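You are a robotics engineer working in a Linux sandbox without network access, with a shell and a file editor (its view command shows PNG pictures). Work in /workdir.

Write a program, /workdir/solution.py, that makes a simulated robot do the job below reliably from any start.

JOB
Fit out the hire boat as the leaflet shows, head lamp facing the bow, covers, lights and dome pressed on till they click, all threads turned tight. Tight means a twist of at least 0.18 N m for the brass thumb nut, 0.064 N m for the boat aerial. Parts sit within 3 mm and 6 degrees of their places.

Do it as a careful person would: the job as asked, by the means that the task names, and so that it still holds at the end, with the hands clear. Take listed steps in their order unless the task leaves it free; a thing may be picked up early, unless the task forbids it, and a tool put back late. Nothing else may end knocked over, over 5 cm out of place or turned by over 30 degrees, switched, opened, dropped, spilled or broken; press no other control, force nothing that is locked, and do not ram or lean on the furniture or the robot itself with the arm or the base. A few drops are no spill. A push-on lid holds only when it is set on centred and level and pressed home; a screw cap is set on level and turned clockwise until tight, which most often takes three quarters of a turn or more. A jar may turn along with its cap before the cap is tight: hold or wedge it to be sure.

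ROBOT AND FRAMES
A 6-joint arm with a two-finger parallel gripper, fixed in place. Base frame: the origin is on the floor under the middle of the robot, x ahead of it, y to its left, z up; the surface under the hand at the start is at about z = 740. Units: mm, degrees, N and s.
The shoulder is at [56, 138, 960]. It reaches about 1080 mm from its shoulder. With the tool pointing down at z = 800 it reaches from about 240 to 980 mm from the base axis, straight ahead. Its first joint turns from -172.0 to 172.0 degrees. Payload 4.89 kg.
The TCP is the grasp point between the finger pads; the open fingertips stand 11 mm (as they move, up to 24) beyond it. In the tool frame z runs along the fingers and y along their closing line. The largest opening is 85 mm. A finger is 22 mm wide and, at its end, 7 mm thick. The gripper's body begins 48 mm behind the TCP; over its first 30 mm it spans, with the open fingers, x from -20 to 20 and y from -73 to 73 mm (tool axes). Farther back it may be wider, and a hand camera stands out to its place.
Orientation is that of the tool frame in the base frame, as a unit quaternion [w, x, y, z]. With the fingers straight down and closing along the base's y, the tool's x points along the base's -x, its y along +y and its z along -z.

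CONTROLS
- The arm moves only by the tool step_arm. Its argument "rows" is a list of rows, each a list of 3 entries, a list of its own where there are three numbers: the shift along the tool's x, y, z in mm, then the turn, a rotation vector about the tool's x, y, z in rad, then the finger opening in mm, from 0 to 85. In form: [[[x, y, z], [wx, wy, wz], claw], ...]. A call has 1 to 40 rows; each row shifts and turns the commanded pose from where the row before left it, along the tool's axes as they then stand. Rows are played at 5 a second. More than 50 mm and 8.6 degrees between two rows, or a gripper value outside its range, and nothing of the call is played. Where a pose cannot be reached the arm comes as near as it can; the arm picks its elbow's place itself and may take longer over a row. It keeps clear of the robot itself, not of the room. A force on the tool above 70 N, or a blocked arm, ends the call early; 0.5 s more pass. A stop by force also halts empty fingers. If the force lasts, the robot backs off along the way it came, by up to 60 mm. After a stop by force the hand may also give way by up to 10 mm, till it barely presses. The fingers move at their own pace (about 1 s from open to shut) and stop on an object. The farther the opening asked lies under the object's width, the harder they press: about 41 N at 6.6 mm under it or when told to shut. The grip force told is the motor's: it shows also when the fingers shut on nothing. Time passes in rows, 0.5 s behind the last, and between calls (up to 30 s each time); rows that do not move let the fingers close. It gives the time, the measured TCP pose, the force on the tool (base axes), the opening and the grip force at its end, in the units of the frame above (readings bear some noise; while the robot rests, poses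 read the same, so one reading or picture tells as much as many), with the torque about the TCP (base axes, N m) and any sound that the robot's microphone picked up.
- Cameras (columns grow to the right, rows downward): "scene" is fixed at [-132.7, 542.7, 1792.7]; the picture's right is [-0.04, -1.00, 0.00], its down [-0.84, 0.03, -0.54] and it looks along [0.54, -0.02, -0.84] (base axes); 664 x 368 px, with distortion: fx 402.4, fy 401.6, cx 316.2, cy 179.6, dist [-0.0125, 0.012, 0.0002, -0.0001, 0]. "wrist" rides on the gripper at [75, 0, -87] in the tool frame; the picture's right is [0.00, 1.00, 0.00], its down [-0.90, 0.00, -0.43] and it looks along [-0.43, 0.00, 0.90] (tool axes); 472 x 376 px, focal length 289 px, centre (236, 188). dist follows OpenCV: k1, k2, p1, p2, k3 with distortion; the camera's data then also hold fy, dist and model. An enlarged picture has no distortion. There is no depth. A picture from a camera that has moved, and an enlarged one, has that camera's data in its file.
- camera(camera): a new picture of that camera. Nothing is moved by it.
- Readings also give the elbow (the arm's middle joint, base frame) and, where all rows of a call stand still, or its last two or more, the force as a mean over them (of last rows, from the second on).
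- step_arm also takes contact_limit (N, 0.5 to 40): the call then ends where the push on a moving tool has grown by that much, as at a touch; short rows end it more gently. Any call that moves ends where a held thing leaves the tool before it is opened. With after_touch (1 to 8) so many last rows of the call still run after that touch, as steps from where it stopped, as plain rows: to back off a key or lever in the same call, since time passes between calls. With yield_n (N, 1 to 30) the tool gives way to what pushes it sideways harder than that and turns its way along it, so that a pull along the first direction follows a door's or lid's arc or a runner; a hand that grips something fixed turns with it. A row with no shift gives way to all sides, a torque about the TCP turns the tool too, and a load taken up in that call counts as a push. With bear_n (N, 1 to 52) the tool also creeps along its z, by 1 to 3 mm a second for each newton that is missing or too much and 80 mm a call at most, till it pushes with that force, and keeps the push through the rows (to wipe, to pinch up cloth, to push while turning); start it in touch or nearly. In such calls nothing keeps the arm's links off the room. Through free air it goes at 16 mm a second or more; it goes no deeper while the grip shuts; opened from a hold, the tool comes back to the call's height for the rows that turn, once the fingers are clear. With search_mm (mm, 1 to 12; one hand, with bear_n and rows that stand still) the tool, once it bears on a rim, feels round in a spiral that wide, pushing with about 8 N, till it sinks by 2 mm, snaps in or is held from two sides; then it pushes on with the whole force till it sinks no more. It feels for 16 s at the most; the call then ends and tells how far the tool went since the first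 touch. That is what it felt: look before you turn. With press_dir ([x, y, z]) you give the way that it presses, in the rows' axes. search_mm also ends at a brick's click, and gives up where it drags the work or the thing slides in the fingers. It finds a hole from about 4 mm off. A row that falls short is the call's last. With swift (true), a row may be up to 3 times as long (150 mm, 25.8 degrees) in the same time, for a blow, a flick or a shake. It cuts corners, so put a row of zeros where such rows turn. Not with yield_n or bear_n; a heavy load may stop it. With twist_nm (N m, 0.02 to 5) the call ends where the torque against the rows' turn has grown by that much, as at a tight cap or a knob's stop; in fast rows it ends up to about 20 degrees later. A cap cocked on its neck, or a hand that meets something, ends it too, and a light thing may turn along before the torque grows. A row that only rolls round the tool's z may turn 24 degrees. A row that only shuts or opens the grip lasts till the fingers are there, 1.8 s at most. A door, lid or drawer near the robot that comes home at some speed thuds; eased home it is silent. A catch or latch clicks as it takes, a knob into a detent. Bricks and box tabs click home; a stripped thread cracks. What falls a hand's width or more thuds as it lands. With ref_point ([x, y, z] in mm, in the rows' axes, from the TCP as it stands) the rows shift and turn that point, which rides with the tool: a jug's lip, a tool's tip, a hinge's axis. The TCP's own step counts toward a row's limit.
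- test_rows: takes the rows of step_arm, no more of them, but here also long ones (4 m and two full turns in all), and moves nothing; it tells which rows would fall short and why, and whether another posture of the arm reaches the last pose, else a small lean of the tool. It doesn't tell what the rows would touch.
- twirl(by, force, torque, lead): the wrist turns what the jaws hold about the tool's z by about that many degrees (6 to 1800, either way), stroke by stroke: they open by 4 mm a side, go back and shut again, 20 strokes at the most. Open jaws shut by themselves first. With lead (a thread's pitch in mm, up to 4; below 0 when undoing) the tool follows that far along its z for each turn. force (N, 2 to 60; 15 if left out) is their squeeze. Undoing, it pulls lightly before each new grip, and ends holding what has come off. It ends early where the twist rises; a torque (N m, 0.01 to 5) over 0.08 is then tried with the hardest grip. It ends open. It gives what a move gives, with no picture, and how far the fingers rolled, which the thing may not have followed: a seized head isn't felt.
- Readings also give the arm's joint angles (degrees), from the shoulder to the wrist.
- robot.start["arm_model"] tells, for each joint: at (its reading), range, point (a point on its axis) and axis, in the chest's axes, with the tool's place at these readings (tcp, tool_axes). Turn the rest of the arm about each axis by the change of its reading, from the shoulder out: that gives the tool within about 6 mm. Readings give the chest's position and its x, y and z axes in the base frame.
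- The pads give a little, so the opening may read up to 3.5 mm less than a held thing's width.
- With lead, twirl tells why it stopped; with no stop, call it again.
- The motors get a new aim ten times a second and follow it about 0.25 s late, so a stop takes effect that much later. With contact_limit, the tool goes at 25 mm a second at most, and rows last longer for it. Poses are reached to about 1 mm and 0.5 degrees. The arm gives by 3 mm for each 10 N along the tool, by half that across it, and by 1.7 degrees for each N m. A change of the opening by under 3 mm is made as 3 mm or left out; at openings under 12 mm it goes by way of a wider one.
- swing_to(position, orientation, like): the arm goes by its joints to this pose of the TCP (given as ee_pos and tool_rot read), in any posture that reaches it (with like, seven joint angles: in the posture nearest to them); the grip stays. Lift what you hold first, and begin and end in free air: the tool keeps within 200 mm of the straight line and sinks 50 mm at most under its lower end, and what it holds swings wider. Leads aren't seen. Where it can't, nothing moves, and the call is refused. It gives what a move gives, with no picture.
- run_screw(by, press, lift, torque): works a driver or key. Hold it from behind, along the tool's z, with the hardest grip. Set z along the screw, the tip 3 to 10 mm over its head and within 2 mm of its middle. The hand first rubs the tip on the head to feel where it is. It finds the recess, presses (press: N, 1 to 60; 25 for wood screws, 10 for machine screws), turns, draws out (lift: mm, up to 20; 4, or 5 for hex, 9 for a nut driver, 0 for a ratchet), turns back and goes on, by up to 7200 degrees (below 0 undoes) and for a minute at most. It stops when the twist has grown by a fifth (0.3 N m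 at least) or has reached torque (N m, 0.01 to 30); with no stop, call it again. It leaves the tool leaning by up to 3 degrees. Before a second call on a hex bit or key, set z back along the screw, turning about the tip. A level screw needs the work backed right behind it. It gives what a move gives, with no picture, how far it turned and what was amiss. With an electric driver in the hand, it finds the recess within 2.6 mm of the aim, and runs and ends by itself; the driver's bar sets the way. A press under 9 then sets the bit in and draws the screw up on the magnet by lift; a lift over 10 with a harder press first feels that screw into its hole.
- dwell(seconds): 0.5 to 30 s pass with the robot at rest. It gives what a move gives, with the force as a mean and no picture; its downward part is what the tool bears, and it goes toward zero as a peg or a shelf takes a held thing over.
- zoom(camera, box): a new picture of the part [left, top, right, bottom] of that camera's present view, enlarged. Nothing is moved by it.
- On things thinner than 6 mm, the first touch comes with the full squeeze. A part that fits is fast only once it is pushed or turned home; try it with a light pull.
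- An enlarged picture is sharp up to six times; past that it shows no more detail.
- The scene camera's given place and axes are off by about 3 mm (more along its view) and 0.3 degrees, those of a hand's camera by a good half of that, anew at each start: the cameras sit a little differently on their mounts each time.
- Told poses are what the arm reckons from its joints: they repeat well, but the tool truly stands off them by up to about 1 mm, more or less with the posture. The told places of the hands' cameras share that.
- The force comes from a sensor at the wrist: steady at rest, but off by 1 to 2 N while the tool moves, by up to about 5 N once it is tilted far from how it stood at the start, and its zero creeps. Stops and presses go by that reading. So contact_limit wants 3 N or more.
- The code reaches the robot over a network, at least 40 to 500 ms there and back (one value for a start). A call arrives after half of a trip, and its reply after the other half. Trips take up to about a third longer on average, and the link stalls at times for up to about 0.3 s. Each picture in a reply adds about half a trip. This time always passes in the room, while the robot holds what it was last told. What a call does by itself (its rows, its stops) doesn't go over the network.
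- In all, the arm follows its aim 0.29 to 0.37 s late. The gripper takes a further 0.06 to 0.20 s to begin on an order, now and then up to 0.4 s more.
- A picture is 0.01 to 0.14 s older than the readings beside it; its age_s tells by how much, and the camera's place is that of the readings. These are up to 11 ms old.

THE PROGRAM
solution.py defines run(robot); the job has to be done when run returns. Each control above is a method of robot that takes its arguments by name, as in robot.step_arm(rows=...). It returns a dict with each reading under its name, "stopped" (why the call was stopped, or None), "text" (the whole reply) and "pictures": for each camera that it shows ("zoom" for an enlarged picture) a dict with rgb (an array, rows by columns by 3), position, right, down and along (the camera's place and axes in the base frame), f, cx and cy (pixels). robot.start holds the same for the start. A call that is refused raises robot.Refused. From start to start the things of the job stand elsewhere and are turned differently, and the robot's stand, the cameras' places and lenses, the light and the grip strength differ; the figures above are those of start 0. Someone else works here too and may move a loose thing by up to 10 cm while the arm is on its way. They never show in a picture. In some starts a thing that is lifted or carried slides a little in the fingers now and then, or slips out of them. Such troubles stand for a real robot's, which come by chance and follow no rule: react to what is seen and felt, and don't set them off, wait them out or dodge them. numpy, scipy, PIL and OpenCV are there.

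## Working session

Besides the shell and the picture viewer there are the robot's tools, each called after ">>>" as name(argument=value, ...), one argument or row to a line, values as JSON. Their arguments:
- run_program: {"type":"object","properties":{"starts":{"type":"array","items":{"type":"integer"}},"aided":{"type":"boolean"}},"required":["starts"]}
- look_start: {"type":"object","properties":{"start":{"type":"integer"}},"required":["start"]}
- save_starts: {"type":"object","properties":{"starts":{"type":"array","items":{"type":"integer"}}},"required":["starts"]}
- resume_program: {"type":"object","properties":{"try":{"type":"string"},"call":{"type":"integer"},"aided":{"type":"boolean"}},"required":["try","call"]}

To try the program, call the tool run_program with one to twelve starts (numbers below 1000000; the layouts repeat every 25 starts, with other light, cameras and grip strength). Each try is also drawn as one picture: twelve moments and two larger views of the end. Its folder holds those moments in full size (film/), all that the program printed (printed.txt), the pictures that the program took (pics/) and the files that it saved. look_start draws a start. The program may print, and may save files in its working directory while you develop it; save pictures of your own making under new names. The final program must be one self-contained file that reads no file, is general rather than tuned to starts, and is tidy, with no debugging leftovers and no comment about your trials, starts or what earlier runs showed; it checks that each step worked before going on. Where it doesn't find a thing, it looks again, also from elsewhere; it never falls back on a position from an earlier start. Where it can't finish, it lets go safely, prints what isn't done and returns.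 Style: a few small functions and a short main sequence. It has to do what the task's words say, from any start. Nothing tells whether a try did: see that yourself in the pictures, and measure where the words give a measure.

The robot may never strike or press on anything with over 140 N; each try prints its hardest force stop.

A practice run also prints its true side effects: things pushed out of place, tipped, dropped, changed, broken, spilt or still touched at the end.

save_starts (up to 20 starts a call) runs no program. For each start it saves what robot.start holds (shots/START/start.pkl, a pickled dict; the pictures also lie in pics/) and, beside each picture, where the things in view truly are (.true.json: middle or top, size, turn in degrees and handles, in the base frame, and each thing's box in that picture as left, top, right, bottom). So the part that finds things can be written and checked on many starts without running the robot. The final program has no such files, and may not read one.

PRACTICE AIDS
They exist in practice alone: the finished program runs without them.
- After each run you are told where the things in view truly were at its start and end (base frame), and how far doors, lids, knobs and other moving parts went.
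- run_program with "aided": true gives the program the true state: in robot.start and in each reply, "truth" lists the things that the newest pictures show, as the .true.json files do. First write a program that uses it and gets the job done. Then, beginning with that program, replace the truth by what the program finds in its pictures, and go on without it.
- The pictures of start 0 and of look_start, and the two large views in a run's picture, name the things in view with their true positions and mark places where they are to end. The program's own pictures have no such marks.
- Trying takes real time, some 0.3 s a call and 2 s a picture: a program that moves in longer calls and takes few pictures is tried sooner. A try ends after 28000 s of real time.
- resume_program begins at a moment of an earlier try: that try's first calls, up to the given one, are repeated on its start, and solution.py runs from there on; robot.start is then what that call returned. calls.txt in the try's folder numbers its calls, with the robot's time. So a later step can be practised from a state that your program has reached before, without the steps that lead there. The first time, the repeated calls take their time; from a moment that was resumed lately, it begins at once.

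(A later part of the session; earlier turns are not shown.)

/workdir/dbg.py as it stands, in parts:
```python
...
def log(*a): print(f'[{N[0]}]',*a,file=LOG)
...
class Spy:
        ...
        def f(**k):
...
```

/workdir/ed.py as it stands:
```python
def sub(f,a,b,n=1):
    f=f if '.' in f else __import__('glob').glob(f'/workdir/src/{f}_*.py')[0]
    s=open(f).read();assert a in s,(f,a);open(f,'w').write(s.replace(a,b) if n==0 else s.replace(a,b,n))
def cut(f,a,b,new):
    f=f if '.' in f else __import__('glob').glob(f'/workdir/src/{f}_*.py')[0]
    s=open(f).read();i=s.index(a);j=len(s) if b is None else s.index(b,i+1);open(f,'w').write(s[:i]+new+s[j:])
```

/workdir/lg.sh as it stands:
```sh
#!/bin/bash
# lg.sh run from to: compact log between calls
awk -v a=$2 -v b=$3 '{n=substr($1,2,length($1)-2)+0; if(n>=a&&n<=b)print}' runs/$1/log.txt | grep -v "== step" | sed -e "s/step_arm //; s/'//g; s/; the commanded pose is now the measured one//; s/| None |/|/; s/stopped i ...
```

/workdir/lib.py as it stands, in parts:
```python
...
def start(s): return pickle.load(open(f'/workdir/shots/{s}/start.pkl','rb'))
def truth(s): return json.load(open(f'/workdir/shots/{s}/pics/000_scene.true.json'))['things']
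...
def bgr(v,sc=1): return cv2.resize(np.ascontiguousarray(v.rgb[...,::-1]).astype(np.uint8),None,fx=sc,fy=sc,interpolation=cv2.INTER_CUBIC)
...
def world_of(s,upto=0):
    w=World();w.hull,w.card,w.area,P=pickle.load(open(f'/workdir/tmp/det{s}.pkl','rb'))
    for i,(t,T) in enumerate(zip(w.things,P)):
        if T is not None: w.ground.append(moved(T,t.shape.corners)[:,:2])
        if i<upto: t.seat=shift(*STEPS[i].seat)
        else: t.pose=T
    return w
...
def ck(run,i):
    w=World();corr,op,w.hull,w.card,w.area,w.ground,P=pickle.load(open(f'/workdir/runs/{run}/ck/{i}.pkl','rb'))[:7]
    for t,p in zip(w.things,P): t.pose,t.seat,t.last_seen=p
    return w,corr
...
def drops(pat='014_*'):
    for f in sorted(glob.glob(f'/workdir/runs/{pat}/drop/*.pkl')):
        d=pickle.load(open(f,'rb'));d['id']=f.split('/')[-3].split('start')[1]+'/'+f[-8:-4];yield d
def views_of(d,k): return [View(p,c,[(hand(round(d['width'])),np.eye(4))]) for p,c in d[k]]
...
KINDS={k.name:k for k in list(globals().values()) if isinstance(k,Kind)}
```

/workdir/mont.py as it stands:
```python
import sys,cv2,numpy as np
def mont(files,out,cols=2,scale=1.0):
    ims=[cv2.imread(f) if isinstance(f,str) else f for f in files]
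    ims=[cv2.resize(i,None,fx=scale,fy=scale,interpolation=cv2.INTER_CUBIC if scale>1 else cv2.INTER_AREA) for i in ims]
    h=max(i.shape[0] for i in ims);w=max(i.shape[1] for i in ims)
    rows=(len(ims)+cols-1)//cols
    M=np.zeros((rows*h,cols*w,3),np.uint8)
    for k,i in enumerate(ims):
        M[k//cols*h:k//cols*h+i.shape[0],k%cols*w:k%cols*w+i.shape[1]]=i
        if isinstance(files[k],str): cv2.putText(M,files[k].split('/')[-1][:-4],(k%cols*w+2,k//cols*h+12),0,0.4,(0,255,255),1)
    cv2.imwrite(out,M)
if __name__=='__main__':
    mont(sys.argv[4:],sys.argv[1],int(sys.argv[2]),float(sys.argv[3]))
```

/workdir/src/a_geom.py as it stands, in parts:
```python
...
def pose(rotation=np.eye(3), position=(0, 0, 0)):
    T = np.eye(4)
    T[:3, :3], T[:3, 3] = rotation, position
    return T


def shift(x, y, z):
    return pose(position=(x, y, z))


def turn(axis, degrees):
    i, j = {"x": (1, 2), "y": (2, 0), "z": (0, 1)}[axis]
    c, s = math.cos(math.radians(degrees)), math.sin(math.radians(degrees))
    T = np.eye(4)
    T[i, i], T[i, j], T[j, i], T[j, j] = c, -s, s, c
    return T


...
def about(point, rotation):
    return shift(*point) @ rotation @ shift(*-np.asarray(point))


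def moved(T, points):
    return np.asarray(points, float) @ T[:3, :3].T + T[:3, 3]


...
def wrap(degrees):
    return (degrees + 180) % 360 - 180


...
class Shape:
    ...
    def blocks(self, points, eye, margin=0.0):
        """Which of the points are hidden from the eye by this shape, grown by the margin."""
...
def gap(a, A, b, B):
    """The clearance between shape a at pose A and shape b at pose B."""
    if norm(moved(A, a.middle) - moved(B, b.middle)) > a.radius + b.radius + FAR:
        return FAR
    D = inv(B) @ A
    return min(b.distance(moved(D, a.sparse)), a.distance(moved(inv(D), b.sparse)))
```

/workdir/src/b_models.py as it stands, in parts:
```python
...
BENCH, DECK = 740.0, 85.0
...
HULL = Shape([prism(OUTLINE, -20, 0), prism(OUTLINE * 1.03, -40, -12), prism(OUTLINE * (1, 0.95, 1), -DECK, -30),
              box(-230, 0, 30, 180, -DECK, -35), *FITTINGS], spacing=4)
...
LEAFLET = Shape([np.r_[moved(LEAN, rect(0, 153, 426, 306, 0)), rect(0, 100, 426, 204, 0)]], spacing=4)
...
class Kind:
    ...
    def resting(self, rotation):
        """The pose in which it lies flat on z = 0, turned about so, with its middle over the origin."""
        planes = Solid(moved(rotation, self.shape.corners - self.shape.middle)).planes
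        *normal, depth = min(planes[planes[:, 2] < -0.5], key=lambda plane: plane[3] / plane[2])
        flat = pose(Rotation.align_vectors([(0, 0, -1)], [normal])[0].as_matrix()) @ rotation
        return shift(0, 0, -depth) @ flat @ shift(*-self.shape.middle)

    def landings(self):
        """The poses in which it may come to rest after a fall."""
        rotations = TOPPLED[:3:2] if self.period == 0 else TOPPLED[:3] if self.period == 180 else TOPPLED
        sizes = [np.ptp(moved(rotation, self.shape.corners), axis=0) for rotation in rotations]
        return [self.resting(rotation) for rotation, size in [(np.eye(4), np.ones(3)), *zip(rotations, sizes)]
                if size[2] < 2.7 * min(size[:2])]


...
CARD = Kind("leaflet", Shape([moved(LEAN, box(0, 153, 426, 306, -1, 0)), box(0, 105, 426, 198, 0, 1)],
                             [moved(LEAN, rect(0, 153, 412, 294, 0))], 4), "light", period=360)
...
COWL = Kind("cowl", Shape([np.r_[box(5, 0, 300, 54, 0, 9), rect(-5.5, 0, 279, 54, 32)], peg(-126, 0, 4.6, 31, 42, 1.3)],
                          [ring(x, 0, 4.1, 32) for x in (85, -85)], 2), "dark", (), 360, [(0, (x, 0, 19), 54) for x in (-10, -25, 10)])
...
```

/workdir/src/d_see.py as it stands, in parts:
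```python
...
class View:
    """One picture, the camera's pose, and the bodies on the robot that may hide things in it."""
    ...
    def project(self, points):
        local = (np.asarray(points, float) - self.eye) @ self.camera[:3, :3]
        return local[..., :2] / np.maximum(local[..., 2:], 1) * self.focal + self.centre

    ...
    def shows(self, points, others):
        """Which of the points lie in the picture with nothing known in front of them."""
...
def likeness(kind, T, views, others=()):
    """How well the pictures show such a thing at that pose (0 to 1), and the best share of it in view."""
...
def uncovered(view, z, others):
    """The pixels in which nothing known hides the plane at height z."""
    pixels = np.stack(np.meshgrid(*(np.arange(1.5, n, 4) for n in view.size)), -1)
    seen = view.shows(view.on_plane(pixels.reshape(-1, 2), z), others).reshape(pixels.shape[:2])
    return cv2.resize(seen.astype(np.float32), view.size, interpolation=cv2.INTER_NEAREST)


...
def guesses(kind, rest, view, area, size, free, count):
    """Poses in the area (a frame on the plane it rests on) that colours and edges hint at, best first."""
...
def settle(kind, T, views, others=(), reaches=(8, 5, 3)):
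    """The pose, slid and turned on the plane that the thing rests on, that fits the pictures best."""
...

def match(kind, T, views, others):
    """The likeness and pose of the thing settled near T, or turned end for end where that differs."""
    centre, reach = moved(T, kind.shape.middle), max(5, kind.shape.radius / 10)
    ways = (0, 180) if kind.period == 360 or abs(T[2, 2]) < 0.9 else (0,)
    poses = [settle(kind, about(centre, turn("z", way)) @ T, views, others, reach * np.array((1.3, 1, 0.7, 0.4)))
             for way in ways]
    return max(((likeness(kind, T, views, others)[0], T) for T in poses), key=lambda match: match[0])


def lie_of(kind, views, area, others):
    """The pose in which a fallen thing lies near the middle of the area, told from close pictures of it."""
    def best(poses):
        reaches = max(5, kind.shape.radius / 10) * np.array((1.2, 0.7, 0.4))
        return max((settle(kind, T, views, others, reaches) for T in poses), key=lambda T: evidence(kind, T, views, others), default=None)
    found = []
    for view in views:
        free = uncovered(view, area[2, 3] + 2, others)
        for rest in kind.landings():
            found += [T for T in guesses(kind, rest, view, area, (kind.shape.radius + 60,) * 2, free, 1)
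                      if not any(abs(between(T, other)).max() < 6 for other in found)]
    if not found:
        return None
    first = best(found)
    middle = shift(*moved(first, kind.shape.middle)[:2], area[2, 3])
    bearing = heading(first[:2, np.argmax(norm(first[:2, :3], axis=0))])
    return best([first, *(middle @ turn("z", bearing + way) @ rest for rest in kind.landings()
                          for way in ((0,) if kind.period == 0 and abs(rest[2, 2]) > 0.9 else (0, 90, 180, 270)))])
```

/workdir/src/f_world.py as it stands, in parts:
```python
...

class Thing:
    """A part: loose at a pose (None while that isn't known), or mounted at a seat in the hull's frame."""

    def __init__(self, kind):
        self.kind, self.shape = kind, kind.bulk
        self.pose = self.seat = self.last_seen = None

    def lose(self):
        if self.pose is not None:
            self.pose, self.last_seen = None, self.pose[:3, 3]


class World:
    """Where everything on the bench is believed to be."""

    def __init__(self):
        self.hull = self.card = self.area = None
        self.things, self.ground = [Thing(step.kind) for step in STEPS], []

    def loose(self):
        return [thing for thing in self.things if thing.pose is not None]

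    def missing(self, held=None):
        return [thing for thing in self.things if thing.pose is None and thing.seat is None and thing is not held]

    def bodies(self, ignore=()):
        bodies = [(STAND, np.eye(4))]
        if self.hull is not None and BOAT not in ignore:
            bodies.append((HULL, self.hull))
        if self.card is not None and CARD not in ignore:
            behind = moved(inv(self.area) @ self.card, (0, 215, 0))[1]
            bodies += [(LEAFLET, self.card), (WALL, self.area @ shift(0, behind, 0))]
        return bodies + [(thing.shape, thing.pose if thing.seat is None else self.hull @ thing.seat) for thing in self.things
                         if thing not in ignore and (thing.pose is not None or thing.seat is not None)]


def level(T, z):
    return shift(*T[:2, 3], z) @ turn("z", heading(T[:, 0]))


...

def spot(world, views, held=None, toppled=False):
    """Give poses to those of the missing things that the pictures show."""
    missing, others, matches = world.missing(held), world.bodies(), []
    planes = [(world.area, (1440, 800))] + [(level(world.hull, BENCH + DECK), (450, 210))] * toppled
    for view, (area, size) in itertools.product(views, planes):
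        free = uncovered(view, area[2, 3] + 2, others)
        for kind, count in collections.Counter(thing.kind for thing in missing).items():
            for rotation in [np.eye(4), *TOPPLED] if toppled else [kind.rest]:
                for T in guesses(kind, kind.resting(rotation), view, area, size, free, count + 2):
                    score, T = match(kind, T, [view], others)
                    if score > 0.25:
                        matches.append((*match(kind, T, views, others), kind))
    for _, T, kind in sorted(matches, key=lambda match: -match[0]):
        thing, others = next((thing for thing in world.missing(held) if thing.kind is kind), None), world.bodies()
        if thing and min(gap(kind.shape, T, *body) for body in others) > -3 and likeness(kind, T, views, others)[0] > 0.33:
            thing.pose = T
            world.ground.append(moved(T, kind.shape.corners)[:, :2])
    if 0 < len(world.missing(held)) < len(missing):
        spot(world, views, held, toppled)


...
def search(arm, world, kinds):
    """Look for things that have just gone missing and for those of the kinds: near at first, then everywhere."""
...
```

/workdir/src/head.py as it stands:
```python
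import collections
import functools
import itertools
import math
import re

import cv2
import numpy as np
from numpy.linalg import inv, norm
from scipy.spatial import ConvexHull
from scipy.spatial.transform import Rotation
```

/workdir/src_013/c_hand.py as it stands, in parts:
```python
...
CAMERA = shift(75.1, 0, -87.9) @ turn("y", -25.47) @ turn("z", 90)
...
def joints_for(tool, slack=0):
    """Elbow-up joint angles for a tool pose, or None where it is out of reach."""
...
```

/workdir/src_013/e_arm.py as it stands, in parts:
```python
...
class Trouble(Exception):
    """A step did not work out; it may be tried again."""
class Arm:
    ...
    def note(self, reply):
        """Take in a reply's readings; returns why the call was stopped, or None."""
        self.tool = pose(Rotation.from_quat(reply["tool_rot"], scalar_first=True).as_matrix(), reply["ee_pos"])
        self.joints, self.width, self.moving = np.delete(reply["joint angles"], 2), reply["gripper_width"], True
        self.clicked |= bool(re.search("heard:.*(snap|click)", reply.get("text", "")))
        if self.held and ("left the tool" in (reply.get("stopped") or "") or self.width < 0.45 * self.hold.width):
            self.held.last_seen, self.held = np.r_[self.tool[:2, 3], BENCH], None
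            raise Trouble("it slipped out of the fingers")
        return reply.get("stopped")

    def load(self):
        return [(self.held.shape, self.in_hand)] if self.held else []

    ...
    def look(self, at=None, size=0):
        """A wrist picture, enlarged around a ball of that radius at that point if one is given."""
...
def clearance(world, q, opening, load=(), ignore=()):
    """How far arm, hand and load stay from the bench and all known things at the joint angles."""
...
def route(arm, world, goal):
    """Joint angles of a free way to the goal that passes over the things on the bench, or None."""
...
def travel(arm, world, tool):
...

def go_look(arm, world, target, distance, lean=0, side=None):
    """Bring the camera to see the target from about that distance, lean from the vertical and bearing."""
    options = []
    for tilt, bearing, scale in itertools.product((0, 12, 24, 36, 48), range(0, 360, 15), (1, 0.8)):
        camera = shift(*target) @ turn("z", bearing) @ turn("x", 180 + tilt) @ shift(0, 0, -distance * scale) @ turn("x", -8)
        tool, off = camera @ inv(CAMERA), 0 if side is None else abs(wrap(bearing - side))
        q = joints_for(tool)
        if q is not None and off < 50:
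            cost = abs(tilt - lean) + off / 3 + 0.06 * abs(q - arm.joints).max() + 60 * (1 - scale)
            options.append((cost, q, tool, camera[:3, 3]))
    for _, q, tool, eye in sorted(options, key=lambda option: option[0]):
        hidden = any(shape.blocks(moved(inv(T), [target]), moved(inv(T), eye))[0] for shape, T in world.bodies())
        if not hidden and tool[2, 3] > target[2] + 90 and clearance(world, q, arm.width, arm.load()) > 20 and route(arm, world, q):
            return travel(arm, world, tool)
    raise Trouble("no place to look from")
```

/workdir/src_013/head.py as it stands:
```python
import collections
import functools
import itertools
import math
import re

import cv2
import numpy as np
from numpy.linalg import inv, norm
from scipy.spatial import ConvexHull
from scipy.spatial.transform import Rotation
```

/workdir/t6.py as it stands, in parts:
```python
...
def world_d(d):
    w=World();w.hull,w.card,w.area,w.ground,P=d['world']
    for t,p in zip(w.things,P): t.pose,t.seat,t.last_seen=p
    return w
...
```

```bash
cd /workdir && grep -v "step_arm\|== step" runs/014_start5/log.txt | cut -c1-150 | head -70; ls runs/014_start5; grep -h -i "moved\|someone" runs/01[34]_start*/printed.txt | sort | uniq -c | sort -rn | head
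```

```text
[31] survey missing []
[31] cowl at [473.3 302.9 740. ] haul tilt 0 cost 34.0 skew 21 clock 53.6 real 251
[35]   confirm [-0.1  0.3  0.   0.   0.   0.1] like 0.65
[41]  !! pick the fingers did not close on it w [25.2, 67.6, 67.6]
[41] cowl at [473.5 303.2 740. ] haul tilt 0 cost 34.0 skew 21 clock 104.0 real 296
[45]   confirm [ 1.1 19.   0.   0.   0.   1.7] like 0.62
[45]  !! pick it lies otherwise than planned for w [67.6, 67.6, 67.6]
[45]  !! plan there is no way to take it w [67.6, 67.6, 67.6]
[45]  !! plan there is no way to take it w [67.6, 67.6, 67.6]
[45]  !! plan there is no way to take it w [67.6, 67.6, 67.6]
[45]  !! plan there is no way to take it w [67.6, 67.6, 67.6]
[45]  !! plan there is no way to take it w [67.6, 67.6, 67.6]
[45]  !! plan there is no way to take it w [67.6, 67.6, 67.6]
[45]  !! plan there is no way to take it w [67.6, 67.6, 67.6]
[45]  !! plan there is no way to take it w [67.6, 67.6, 67.6]
[45] GAVE UP too many tries
[45] green light at [1071.   115.3  751.5] haul tilt 120 cost 35.5 skew 45 clock 113.3 real 393
[49]   confirm [ 0.   0.1 -0.  -1.3 -0.  -0. ] like 0.74
[56]   gauge* [ -0.3   0.2  -0.5  22.1   0.  -39.2] sup 0.96 w 32.8
[64] green light at [814.8  59.4 751.5] right tilt 45 cost 13 skew 0 clock 185.0 real 456
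[67]  !! confirm something has been moved w [32.8, 42.9, 42.9]
[70]   searched 3 calls; missing []
[70] green light at [635.3  17.5 751.5] haul tilt 90 cost 9.0 skew 0 clock 198.8 real 471
[74]   confirm [-0.   0.5  0.3 -0.6 -0.  -0. ] like 0.67
[81]   gauge* [-0.2 -0.1 -0.8 -0.   0.  -0. ] sup 0.96 w 22.9
[89] green light at [630.5  31.5 751.5] right tilt 60 cost 13 skew 0 clock 233.9 real 511
[92]  !! confirm something has been moved w [31.7, 42.9, 42.9]
[95]   searched 3 calls; missing []
[95] green light at [624.4  31.2 751.5] right tilt 60 cost 13 skew 0 clock 249.1 real 525
[98]  !! confirm something has been moved w [42.9, 42.9, 42.9]
[101]   searched 3 calls; missing []
[101] green light at [624.4  31.2 751.5] right tilt 60 cost 13 skew 0 clock 264.1 real 538
[104]  !! confirm something has been moved w [42.9, 42.9, 42.9]
[107]   searched 3 calls; missing []
[107] green light at [624.4  31.2 751.5] right tilt 60 cost 13 skew 0 clock 278.8 real 550
[110]  !! confirm something has been moved w [42.9, 42.9, 42.9]
[113]   searched 3 calls; missing []
[113] green light at [624.4  31.2 751.5] right tilt 60 cost 13 skew 0 clock 293.4 real 563
[116]  !! confirm something has been moved w [42.9, 42.9, 42.9]
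[119]   searched 3 calls; missing []
[119] green light at [624.4  31.2 751.5] right tilt 60 cost 13 skew 0 clock 308.1 real 575
[122]  !! confirm something has been moved w [42.9, 42.9, 42.9]
[125]   searched 3 calls; missing []
[125] green light at [624.4  31.2 751.5] right tilt 60 cost 13 skew 0 clock 322.9 real 588
[128]  !! confirm something has been moved w [42.9, 42.9, 42.9]
[128] GAVE UP too many tries
[131]   searched 3 calls; missing []
[131] red light at [ 926.5 -194.3  751.5] right tilt 60 cost 13 skew 0 clock 337.6 real 601
[136]   confirm [ -0.3   0.6  25.2 178.7   0.    1.8] like 0.33
[136]  !! pick it lies otherwise than planned for w [42.9, 42.9, 42.9]
[136] red light at [ 920.3 -169.9  751.5] haul tilt 90 cost 6.0 skew 0 clock 350.4 real 612
[140]   confirm [ 0.  -0.1 -1.1  0.2 -0.   0. ] like 0.52
[147]   gauge* [-0.5 -0.2  0.8 -0.   0.  -0. ] sup 0.96 w 22.9
[155] red light at [ 893.8 -154.9  751.5] right tilt 60 cost 13 skew 0 clock 382.4 real 648
[159]   confirm [ 0.  -1.8 -0.6  0.2 -0.   0. ] like 0.80
[166]   gauge* [ 0.4 -0.1 -0.5 -0.  -0.  -0. ] sup 0.95 w 22.4
[169]   gauge [ 0.  -0.1 -0.5 -0.   5.9 -0. ] sup 0.92 w 22.4
[174] red light at [ 892.3 -153.8  740. ] mount tilt 0 cost 3 skew 0 clock 418.4 real 687
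[178]   confirm [-1.9  0.6  0.   0.   0.   0. ] like 0.60
[185]   gauge* [ 0.2 -0.2 -0.2  0.  -0.  -0. ] sup 0.95 w 22.9
[189]   hull [ 1.   3.   0.3 -0.  -0.  -0.8] sup 0.83
[203]   seated [-0.2  0.1  0.5] like 0.27 0.26
[203] dome at [968.6  83.9 740. ] mount tilt 15 cost 6 skew 0 clock 466.1 real 752
[207]   confirm [-0.1 -0.1  0.   0.   0.   0. ] like 0.88
[213]  !! pick the fingers did not close on it w [0.0, 55.9, 55.9]
[213] dome at [968.5  83.8 740. ] mount tilt 15 cost 6 skew 0 clock 488.3 real 773
[217]   confirm [ 37.6 -36.4   0.    0.    0.    0. ] like 0.87
[217]  !! pick it lies otherwise than planned for w [55.9, 55.9, 55.9]
[217] dome at [1006.1   47.4  740. ] mount tilt 15 cost 6 skew 0 clock 495.2 real 780
[221]   confirm [-0.3  0.1  0.   0.   0.   0. ] like 0.92
calls.txt
ck
dat
film
film.png
log.txt
ov
pics
printed.txt
solution.py
      8 motor cover: something has been moved
      8 green light: something has been moved
```

```bash
cd /workdir && ./lg.sh 014_start5 33 45; ls runs/014_start5/pics | sed -n 1,200p | awk '/png/' | head -40 | tr '\n' ' '; grep -n "cowl" runs/014_start5/printed.txt | head -3; python3 - <<'P'
from lib import *
ims=[cv2.imread(f) for f in sorted(glob.glob('runs/014_start5/pics/*.png')) if 31<int(f.split('/')[-1][:3])<46]
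print(len(ims));mont(ims,'tmp/m.png',4)
P
```

```text
[35] confirm [-0.1 0.3 0. 0. 0. 0.1] like 0.65
[41] !! pick the fingers did not close on it w [25.2, 67.6, 67.6]
[41] cowl at [473.5 303.2 740. ] haul tilt 0 cost 34.0 skew 21 clock 104.0 real 296
[45] confirm [ 1.1 19. 0. 0. 0. 1.7] like 0.62
[45] !! pick it lies otherwise than planned for w [67.6, 67.6, 67.6]
[45] !! plan there is no way to take it w [67.6, 67.6, 67.6]
[45] !! plan there is no way to take it w [67.6, 67.6, 67.6]
[45] !! plan there is no way to take it w [67.6, 67.6, 67.6]
[45] !! plan there is no way to take it w [67.6, 67.6, 67.6]
[45] !! plan there is no way to take it w [67.6, 67.6, 67.6]
[45] !! plan there is no way to take it w [67.6, 67.6, 67.6]
[45] !! plan there is no way to take it w [67.6, 67.6, 67.6]
[45] !! plan there is no way to take it w [67.6, 67.6, 67.6]
[45] GAVE UP too many tries
[45] green light at [1071. 115.3 751.5] haul tilt 120 cost 35.5 skew 45 clock 113.3 real 393
000_scene.png 000_wrist.png 001_wrist.png 003_wrist.png 004_scene.png 008_wrist.png 012_wrist.png 016_wrist.png 020_wrist.png 024_wrist.png 027_wrist.png 031_wrist.png 035_wrist.png 038_wrist.png 043_wrist.png 044_wrist.png 056_wrist.png 057_wrist.png 061_wrist.png 062_zoom.png 070_zoom.png 074_zoom.png 083_wrist.png 087_wrist.png 090_wrist.png 092_zoom.png 100_zoom.png 103_zoom.png 112_wrist.png 116_wrist.png 119_wrist.png 123_wrist.png 126_wrist.png 130_wrist.png 133_wrist.png 137_wrist.png 140_wrist.png 143_wrist.png 147_wrist.png 150_wrist.png 1:cowl: the fingers did not close on it
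2:cowl: it lies otherwise than planned for
3:cowl: there is no way to take it
4
```

View /workdir/tmp/m.png

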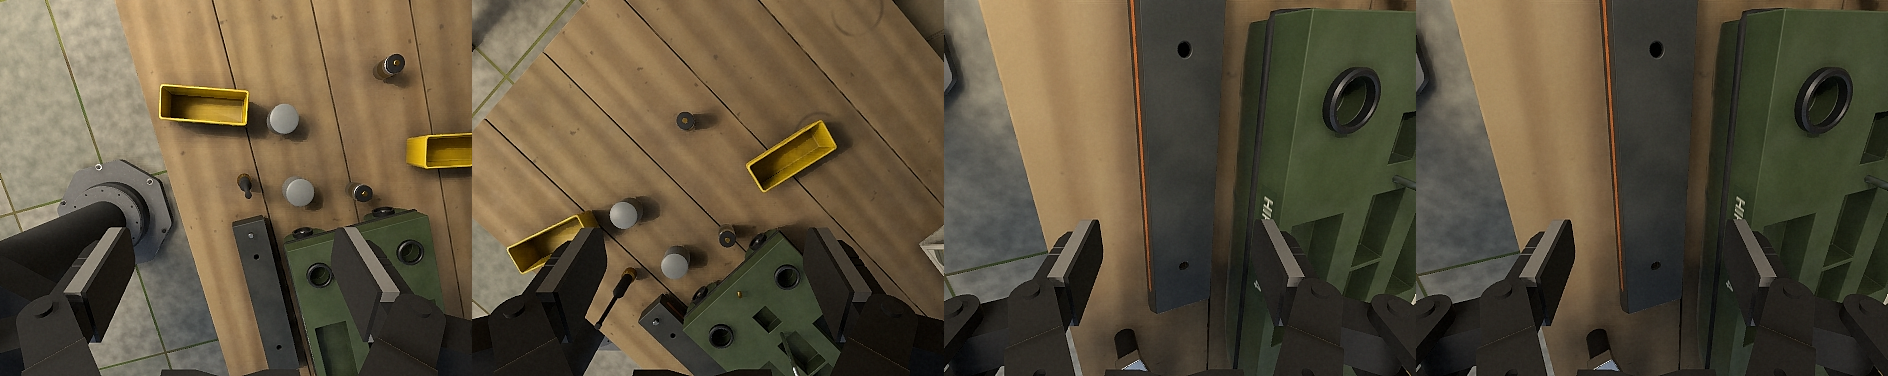

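```bash
cd /workdir && sed -n 33,48p runs/014_start5/calls.txt | cut -c1-170; python3 - <<'P'
from lib import *
ims=[cv2.imread(f) for f in sorted(glob.glob('runs/014_start5/ov/004[5]*')+glob.glob('runs/014_start5/ov/0035*'))]+[cv2.imread(f'runs/014_start5/pics/{n}_wrist.png') for n in ('056',)]
mont(ims,'tmp/m.png',3)
w,c=ck('014_start5',8);t=[t for t in w.things if t.kind is COWL][0];print(inv(w.hull)@t.pose)
w,c=ck('014_start5',9);t=[t for t in w.things if t.kind is COWL][0];print(inv(w.hull)@t.pose)
P
```

```text
33 88.8 s dwell
34 89.2 s camera
35 89.6 s camera
36 91.4 s step_arm
37 94.0 s step_arm
38 95.1 s step_arm
39 97.9 s step_arm
40 101.3 s step_arm
41 104.0 s step_arm
42 112.0 s step_arm
43 113.3 s dwell
44 113.7 s camera
45 115.0 s camera
46 150.3 s step_arm
47 151.6 s dwell
48 151.9 s camera
[[   1.      0.02   -0.   -122.19]
 [  -0.02    1.      0.   -153.39]
 [   0.     -0.      1.    -84.77]
 [   0.      0.      0.      1.  ]]Traceback (most recent call last):
  File "<stdin>", line 5, in <module>
  File "/workdir/lib.py", line 34, in ck
    w=World();corr,op,w.hull,w.card,w.area,w.ground,P=pickle.load(open(f'/workdir/runs/{run}/ck/{i}.pkl','rb'))[:7]
                                                                  ~~~~^^^^^^^^^^^^^^^^^^^^^^^^^^^^^^^^^^^^^^^^
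FileNotFoundError: [Errno 2] No such file or directory: '/workdir/runs/014_start5/ck/9.pkl'
```

View /workdir/tmp/m.png

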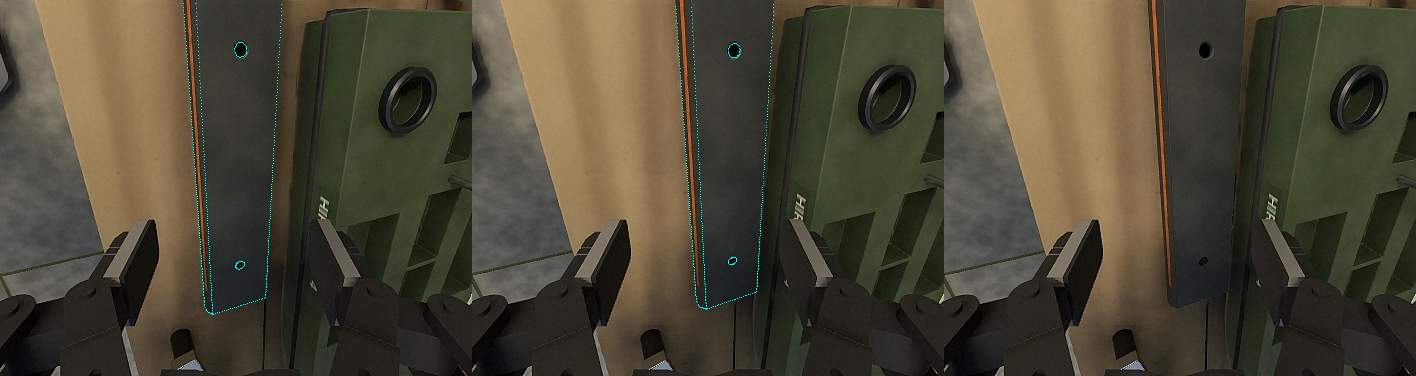

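```bash
cd /workdir && python3 - <<'P'
import glob,re,collections,numpy as np
S=collections.defaultdict(list);G=collections.defaultdict(list);C=collections.defaultdict(list)
for f in glob.glob('runs/01[34]_start*/log.txt'):
    k=None
    for l in open(f):
        m=re.match(r'\[\d+\] ([a-z ]+) at \[',l)
        if m: k=m[1]
        m=re.search(r'seated \[(.*)\] like (\S+) (\S+)',l)
        if m: S[k].append([*map(float,m[1].split()),float(m[2]),float(m[3])])
        m=re.search(r'gauge\*? \[(.*)\] sup (\S+)',l)
        if m: G[k].append(float(m[2]))
        m=re.search(r'confirm \[(.*)\] like (\S+)',l)
        if m: C[k].append(float(m[2]))
for k in G:
    s=np.array(S[k]) if S[k] else np.zeros((1,5))
    print(f'{k:17s} seated n{len(s)} max|xy| {abs(s[:,:2]).max():.1f} z {s[:,2].min():.1f}..{s[:,2].max():.1f} like {np.sort(s[:,4])[:3]} med {np.median(s[:,4]):.2f} | gauge {np.sort(G[k])[:4]} med {np.median(G[k]):.2f} | conf {np.sort(C[k])[:3]}')
P
```

```text
power pack        seated n11 max|xy| 1.2 z -0.4..1.4 like [0.78 0.78 0.79] med 0.89 | gauge [0.77 0.81 0.88 0.89] med 0.94 | conf [0.73 0.78 0.8 ]
speed controller  seated n6 max|xy| 0.8 z -0.4..0.4 like [0.83 0.86 0.88] med 0.89 | gauge [0.87 0.92 0.92 0.92] med 0.92 | conf [0.81 0.83 0.83]
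radio receiver    seated n6 max|xy| 1.6 z -1.4..0.4 like [0.69 0.72 0.72] med 0.74 | gauge [0.5  0.78 0.81 0.81] med 0.87 | conf [0.65 0.66 0.66]
drive motor       seated n12 max|xy| 1.7 z 0.6..2.1 like [0.56 0.56 0.57] med 0.58 | gauge [0.76 0.86 0.86 0.87] med 0.91 | conf [0.49 0.51 0.54]
motor cover       seated n11 max|xy| 4.0 z -4.1..-2.2 like [0.72 0.74 0.75] med 0.77 | gauge [0.79 0.81 0.82 0.83] med 0.87 | conf [0.65 0.66 0.66]
cowl              seated n9 max|xy| 1.4 z -0.1..1.3 like [0.49 0.52 0.54] med 0.56 | gauge [0.81 0.83 0.83 0.83] med 0.89 | conf [0.62 0.64 0.65]
handle            seated n6 max|xy| 1.1 z -2.3..-1.5 like [0.05 0.06 0.06] med 0.06 | gauge [0.8  0.81 0.84 0.86] med 0.92 | conf [0.63 0.71 0.71]
thumb nut         seated n12 max|xy| 0.6 z -0.0..1.5 like [0.85 0.86 0.86] med 0.88 | gauge [0.92 0.92 0.93 0.93] med 0.96 | conf [0.81 0.81 0.82]
aerial            seated n5 max|xy| 1.2 z 0.5..2.5 like [0.54 0.6  0.64] med 0.64 | gauge [0.71 0.72 0.75 0.76] med 0.86 | conf [0.46 0.57 0.61]
hopper            seated n12 max|xy| 2.2 z -0.3..2.8 like [0.3  0.52 0.59] med 0.75 | gauge [0.57 0.68 0.69 0.69] med 0.84 | conf [0.65 0.65 0.68]
head lamp         seated n5 max|xy| 2.0 z -1.4..1.2 like [0.89 0.91 0.91] med 0.91 | gauge [0.49 0.79 0.87 0.88] med 0.90 | conf [0.31 0.31 0.34]
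green light       seated n3 max|xy| 2.0 z 0.8..1.3 like [0.38 0.39 0.41] med 0.39 | gauge [0.86 0.88 0.88 0.89] med 0.96 | conf [0.51 0.6  0.6 ]
red light         seated n4 max|xy| 1.1 z 0.4..0.9 like [0.26 0.3  0.34] med 0.32 | gauge [0.87 0.91 0.91 0.92] med 0.95 | conf [0.33 0.47 0.52]
dome              seated n3 max|xy| 1.6 z 0.8..2.4 like [0.9  0.98 0.99] med 0.98 | gauge [0.78 0.91 0.91 0.92] med 0.92 | conf [0.87 0.88 0.9 ]
```

```bash
cd /workdir && ls shots | tr '\n' ' '; python3 - <<'P'
from lib import *
print([t['name'] for t in truth(0)])
ims=[]
for s in range(12):
    w=world_of(s);v=View(start(s)['pictures']['scene'])
    g=np.stack(np.meshgrid(np.arange(-900,900,4.),np.arange(500,-500,-4.),[0]),-1)[:,:,0]
    u=v.project(moved(w.area,g)).astype(np.float32);im=cv2.remap(bgr(v),u[...,0],u[...,1],cv2.INTER_LINEAR)
    outl=[moved(T,shape.corners)[:,:2] for shape,T in ((HULL,w.hull),(LEAFLET,w.card))];P=np.vstack([*outl,*w.ground]);H=P[ConvexHull(P).vertices]
    h=moved(inv(w.area),np.c_[H,np.full(len(H),BENCH)]);cv2.polylines(im,[np.c_[(h[:,0]+900)/4,(500-h[:,1])/4].round().astype(np.int32)],True,(255,255,0),1)
    cv2.putText(im,str(s),(5,20),0,.6,(0,0,255),2);ims.append(im)
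mont(ims,'tmp/m.png',4)
P
```

```text
0 1 10 11 2 3 4 5 6 7 8 9 ['hire boat hull', 'boat power pack', 'boat power pack', 'radio receiver', 'speed controller', 'drive motor', 'drive motor', 'bait hopper', 'bait hopper', 'boat cowl', 'boat handle', 'motor cover', 'motor cover', 'brass thumb nut', 'brass thumb nut', 'red side light']
```

View /workdir/tmp/m.png

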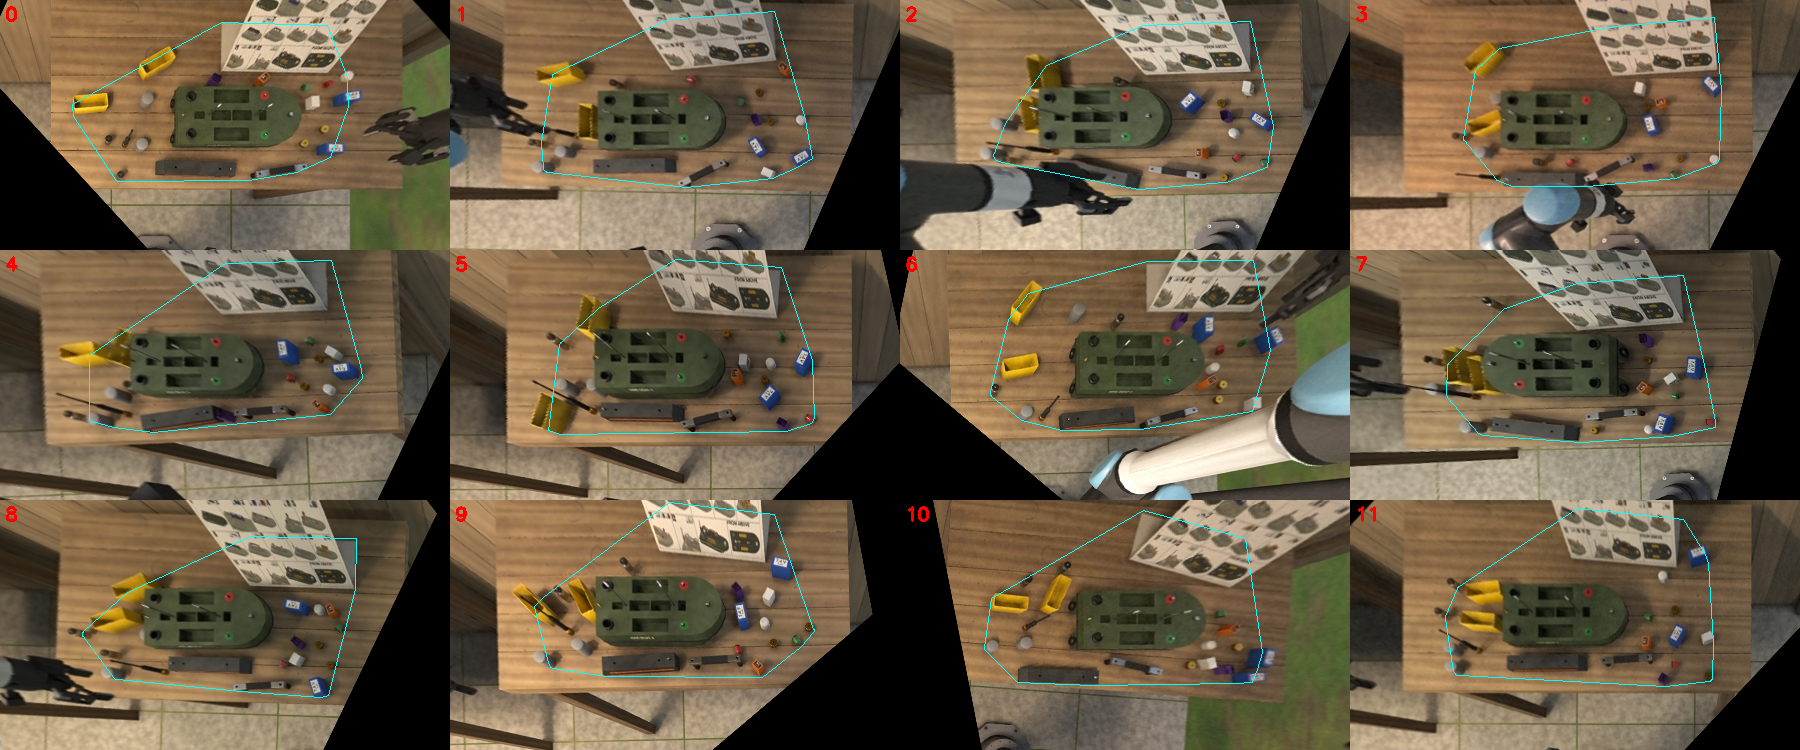

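```bash
cd /workdir && python3 - <<'P'
from ed import *
# ---- arm
cut('e','def go_look',None,'''def go_look(arm, world, target, distance, lean=0, side=None):
    """Bring the camera to see the target from about that distance, lean from the vertical and bearing."""
    costs, tools = [], []
    for tilt, bearing, scale in itertools.product((0, 12, 24, 36, 48), range(0, 360, 15), (1, 0.8)):
        camera = shift(*target) @ turn("z", bearing) @ turn("x", 180 + tilt) @ shift(0, 0, -distance * scale) @ turn("x", -8)
        tool, off = camera @ inv(CAMERA), 0 if side is None else abs(wrap(bearing - side))
        q = joints_for(tool)
        if q is not None and off < 50 and tool[2, 3] > target[2] + 90:
            costs.append(abs(tilt - lean) + off / 3 + 0.06 * abs(q - arm.joints).max() + 60 * (1 - scale))
            tools.append(tool)
    eyes = np.reshape([(tool @ CAMERA)[:3, 3] for tool in tools], (-1, 3))
    hidden = np.any([shape.blocks(moved(inv(T), eyes), moved(inv(T), target)) for shape, T in world.bodies()], 0)
    for k in np.argsort(costs + 100 * hidden):
        q = joints_for(tools[k])
        if clearance(world, q, arm.width, arm.load()) > 20 and route(arm, world, q):
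            return travel(arm, world, tools[k])
    raise Trouble("no place to look from")
''')
sub('e','''            self.held.last_seen, self.held = np.r_[self.tool[:2, 3], BENCH], None''','''            self.held.last_seen, self.held = np.r_[self.tool[:2, 3], BENCH + 10], None''')
# ---- see
cut('d','def match','def lie_of','''def match(kind, T, views, others, bias=0):
    """The likeness and pose of the thing settled near T, or turned end for end where that is better by the bias."""
    centre, reach = moved(T, kind.shape.middle), max(5, kind.shape.radius / 10)
    ways = (0, 180) if kind.period == 360 or abs(T[2, 2]) < 0.9 else (0,)
    poses = [settle(kind, about(centre, turn("z", way)) @ T, views, others, reach * np.array((1.3, 1, 0.7, 0.4)))
             for way in ways]
    return max(((likeness(kind, T, views, others)[0] - bias * k, T) for k, T in enumerate(poses)), key=lambda match: match[0])


''')
# ---- world
cut('f','class Thing','class World','''class Thing:
    """A part: loose at a pose (None while that isn't known), or mounted at a seat in the hull's frame.

    It is vouched for when a close look found it just where a glance had missed it.
    """

    def __init__(self, kind):
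        self.kind, self.shape = kind, kind.bulk
        self.pose = self.seat = self.last_seen = None
        self.vouched, self.failed_grips = False, []

    def lose(self):
        if self.pose is not None:
            self.pose, self.last_seen = None, moved(self.pose, self.shape.middle)


''')
sub('f','''    def missing(self, held=None):
        return [thing for thing in self.things if thing.pose is None and thing.seat is None and thing is not held]
''','''    def missing(self):
        return [thing for thing in self.things if thing.pose is None and thing.seat is None]

    def has_room(self, kind, T):
        return all(gap(kind.shape, T, *body) > -4 for body in self.bodies())
''')
cut('f','def spot',None,'''def candidates(world, views, things, fallen):
    """Kinds and poses of what may be the things in the pictures, the likeliest first."""
    others, matches = world.bodies(), []
    planes = [(world.area, (1440, 800))] + [(level(world.hull, BENCH + DECK), (450, 210))] * fallen
    for view, (area, size) in itertools.product(views, planes if things else ()):
        free = uncovered(view, area[2, 3] + 2, others)
        for kind, count in collections.Counter(thing.kind for thing in things).items():
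            for rest in kind.landings() if fallen else [kind.resting(kind.rest)]:
                for T in guesses(kind, rest, view, area, size, free, count + 2):
                    score, T = match(kind, T, [view], others)
                    if score > 0.22:
                        matches.append((*(match(kind, T, views, others) if len(views) > 1 else (score, T)), kind))
    return [(kind, T) for _, T, kind in sorted(matches, key=lambda match: -match[0])]


def spot(world, views):
    """Give poses to those of the missing things that the pictures show at rest as they were laid out."""
    missing = world.missing()
    for kind, T in candidates(world, views, missing, False):
        thing = next((thing for thing in world.missing() if thing.kind is kind), None)
        if thing and world.has_room(kind, T) and likeness(kind, T, views, world.bodies())[0] > 0.33:
            thing.pose = T
            world.ground.append(moved(T, kind.shape.corners)[:, :2])
    if 0 < len(world.missing()) < len(missing):
        spot(world, views)


def review(world, view):
    """Give up the poses of the things that the picture should show and doesn't."""
    for thing in world.loose():
        score, share = likeness(thing.kind, thing.pose, [view], world.bodies([thing]))
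        if share > 0.6 and score < 0.17 and not thing.vouched:
            thing.lose()


def look_at(arm, world, target, distance, lean=0, side=None, size=None):
    """A picture of that place, or none where the camera can't get to see it."""
    try:
        go_look(arm, world, target, distance, lean, side)
    except Trouble:
        return []
    return [arm.look(target, size) if size else arm.look()]


def survey(arm, world):
    places = ((0, 190), (400, 130), (400, -130), (0, -190), (-400, -130), (-400, 130))
    views = [view for u, v in places for view in look_at(arm, world, moved(world.area, (u, v, 10)), 480)]
    world.card = settle(CARD, world.card, views, world.bodies([CARD]), (25, 15, 8, 4))
    spot(world, views)


def examine(arm, world, thing, guess):
    """Tell from close pictures all round whether and how a missing thing lies at about that pose."""
    kind, radius, middle = thing.kind, thing.shape.radius, moved(guess, thing.shape.middle)
    views = [view for side in (0, 90, 180, 270)
             for view in look_at(arm, world, middle, max(260, 2.4 * radius), 44, side, 1.2 * radius + 25)]
    T = lie_of(kind, views, shift(*middle[:2], moved(guess, kind.shape.corners)[:, 2].min()), world.bodies())
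    if T is not None and world.has_room(kind, T) and likeness(kind, T, views, world.bodies())[0] > 0.25:
        thing.vouched = thing.last_seen is not None and norm(moved(T, thing.shape.middle) - thing.last_seen) < 4
        thing.pose = T


def search(arm, world, kinds):
    """Look for things that have just gone missing and for those of the kinds: near at first, then everywhere."""
    def wanted():
        return [thing for thing in world.missing() if thing.last_seen is not None or thing.kind in kinds]
    places = [(thing.last_seen, distance, lean) for distance, lean in ((400, 0), (320, 30))
              for thing in wanted() if thing.last_seen is not None]
    places += [(moved(world.area, (u, v, 10)), 400, 0) for v, sign in ((-190, 1), (190, -1), (0, 1))
               for u in np.linspace(-520, 520, 5) * sign]
    examined = collections.defaultdict(list)
    for view in (view for place in places if wanted() for view in look_at(arm, world, *place)):
        review(world, view)
        for kind, T in candidates(world, [view], wanted(), True):
            thing, middle = next((thing for thing in wanted() if thing.kind is kind), None), moved(T, kind.shape.middle)
            if thing and world.has_room(kind, T) and all(norm(middle - other) > 15 for other in examined[kind]):
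                examined[kind].append(middle)
                examine(arm, world, thing, T)
    for thing in world.missing():
        thing.last_seen = None
''')
P
cat > t8.py <<'P'
from t6 import *
for d in drops():
    t=d['truth'];K=KINDS[d['kind']]
    if not any(a in d['kind'] for a in sys.argv[1:]) or not d['wide'] or t['foot_top_z'][0]>750 or t['foot_top_z'][0]<700: continue
    w=world_d(d);v=views_of(d,'wide')[0];c=np.array(t['centre']);t0=time.time();th=w.things[d['index']]
    if not v.shows(c[None],w.bodies())[0]: print(d['id'],d['kind'][-6:],'out');continue
    C=[(norm(moved(T,K.shape.middle)-c),likeness(K,T,[v],w.bodies())[0]) for k,T in candidates(w,[v],[th],True) if w.has_room(K,T)]
    good=[s for e,s in C if e<max(20,K.shape.radius/3)];bad=[s for e,s in C if e>=max(20,K.shape.radius/3)]
    print(d['id'],d['kind'][-6:],f'{max(good)*100:.0f}' if good else 'MISS',f'F{max(bad)*100:.0f}x{len(bad)}' if bad else '',f'{time.time()-t0:.0f}s',flush=True)
P
(python3 t8.py pack contr receiver motor hopper > tmp/a.txt &  python3 t8.py cowl handle nut aerial lamp light dome > tmp/b.txt; wait); cat tmp/a.txt tmp/b.txt | awk '{printf "%s; ", $0} END{print ""}' | sed 's/  */ /g'
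```

```text
0/0062 r pack out; 0/0090 r pack 93 F29x1 2s; 0/0121 roller 85 1s; 0/0152 ceiver 57 1s; 0/0183 motor 42 8s; 0/0230 cover 95 6s; 0/0330 hopper 83 F50x7 3s; 0/0359 hopper 68 F34x4 3s; 10/0060 r pack 76 2s; 10/0092 r pack 82 F39x2 2s; 10/0123 roller 72 1s; 10/0155 ceiver 81 1s; 10/0206 motor 57 1s; 10/0237 cover out; 11/0062 r pack 97 F30x2 2s; 11/0090 r pack 51 2s; 11/0122 roller 81 1s; 11/0153 ceiver 97 F41x1 1s; 11/0183 motor 33 F27x1 1s; 11/0215 motor out; 11/0249 cover 36 8s; 11/0418 hopper 86 F36x2 3s; 3/0059 r pack 90 2s; 3/0115 ceiver 93 1s; 3/0302 hopper 94 F45x7 4s; 4/0059 r pack 87 F22x1 2s; 4/0087 r pack 87 F42x5 1s; 4/0118 roller 80 1s; 4/0150 ceiver 80 1s; 4/0181 motor 58 3s; 4/0206 cover 82 7s; 4/0347 hopper 23 F42x2 3s; 6/0063 r pack 45 2s; 6/0088 r pack 95 F33x2 2s; 6/0119 roller 78 1s; 6/0178 motor 65 F33x2 1s; 6/0209 motor 33 5s; 6/0240 cover 90 10s; 6/0389 hopper 89 F50x3 3s; 8/0059 r pack 91 F38x3 2s; 8/0114 ceiver out; 8/0145 motor 68 5s; 9/0062 r pack 93 F23x1 2s; 9/0090 r pack 40 F23x1 2s; 9/0121 roller 82 F58x5 1s; 9/0152 ceiver 94 1s; 9/0168 motor out; 9/0194 motor 71 F39x2 2s; 0/0387 light 23 0s; 10/0284 cowl 75 F48x2 8s; 10/0368 mb nut 76 0s; 10/0400 aerial 53 F33x1 1s; 10/0425 light out; 10/0481 dome 83 3s; 11/0306 handle 84 7s; 11/0338 mb nut 83 0s; 11/0366 mb nut 88 0s; 11/0446 d lamp 91 F33x3 6s; 3/0181 cowl 72 5s; 3/0212 handle 86 6s; 3/0244 mb nut 91 0s; 3/0272 mb nut 92 1s; 3/0392 dome 96 5s; 4/0281 handle 77 6s; 6/0274 cowl 90 5s; 6/0305 handle 62 5s; 6/0339 mb nut 92 0s; 6/0452 light 70 1s; 8/0267 light 73 0s; 8/0299 dome 92 F44x3 1s; 9/0281 mb nut 80 0s; 9/0315 d lamp 93 F23x2 4s; 9/0343 light 70 0s; 9/0378 dome 95 1s; 
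```

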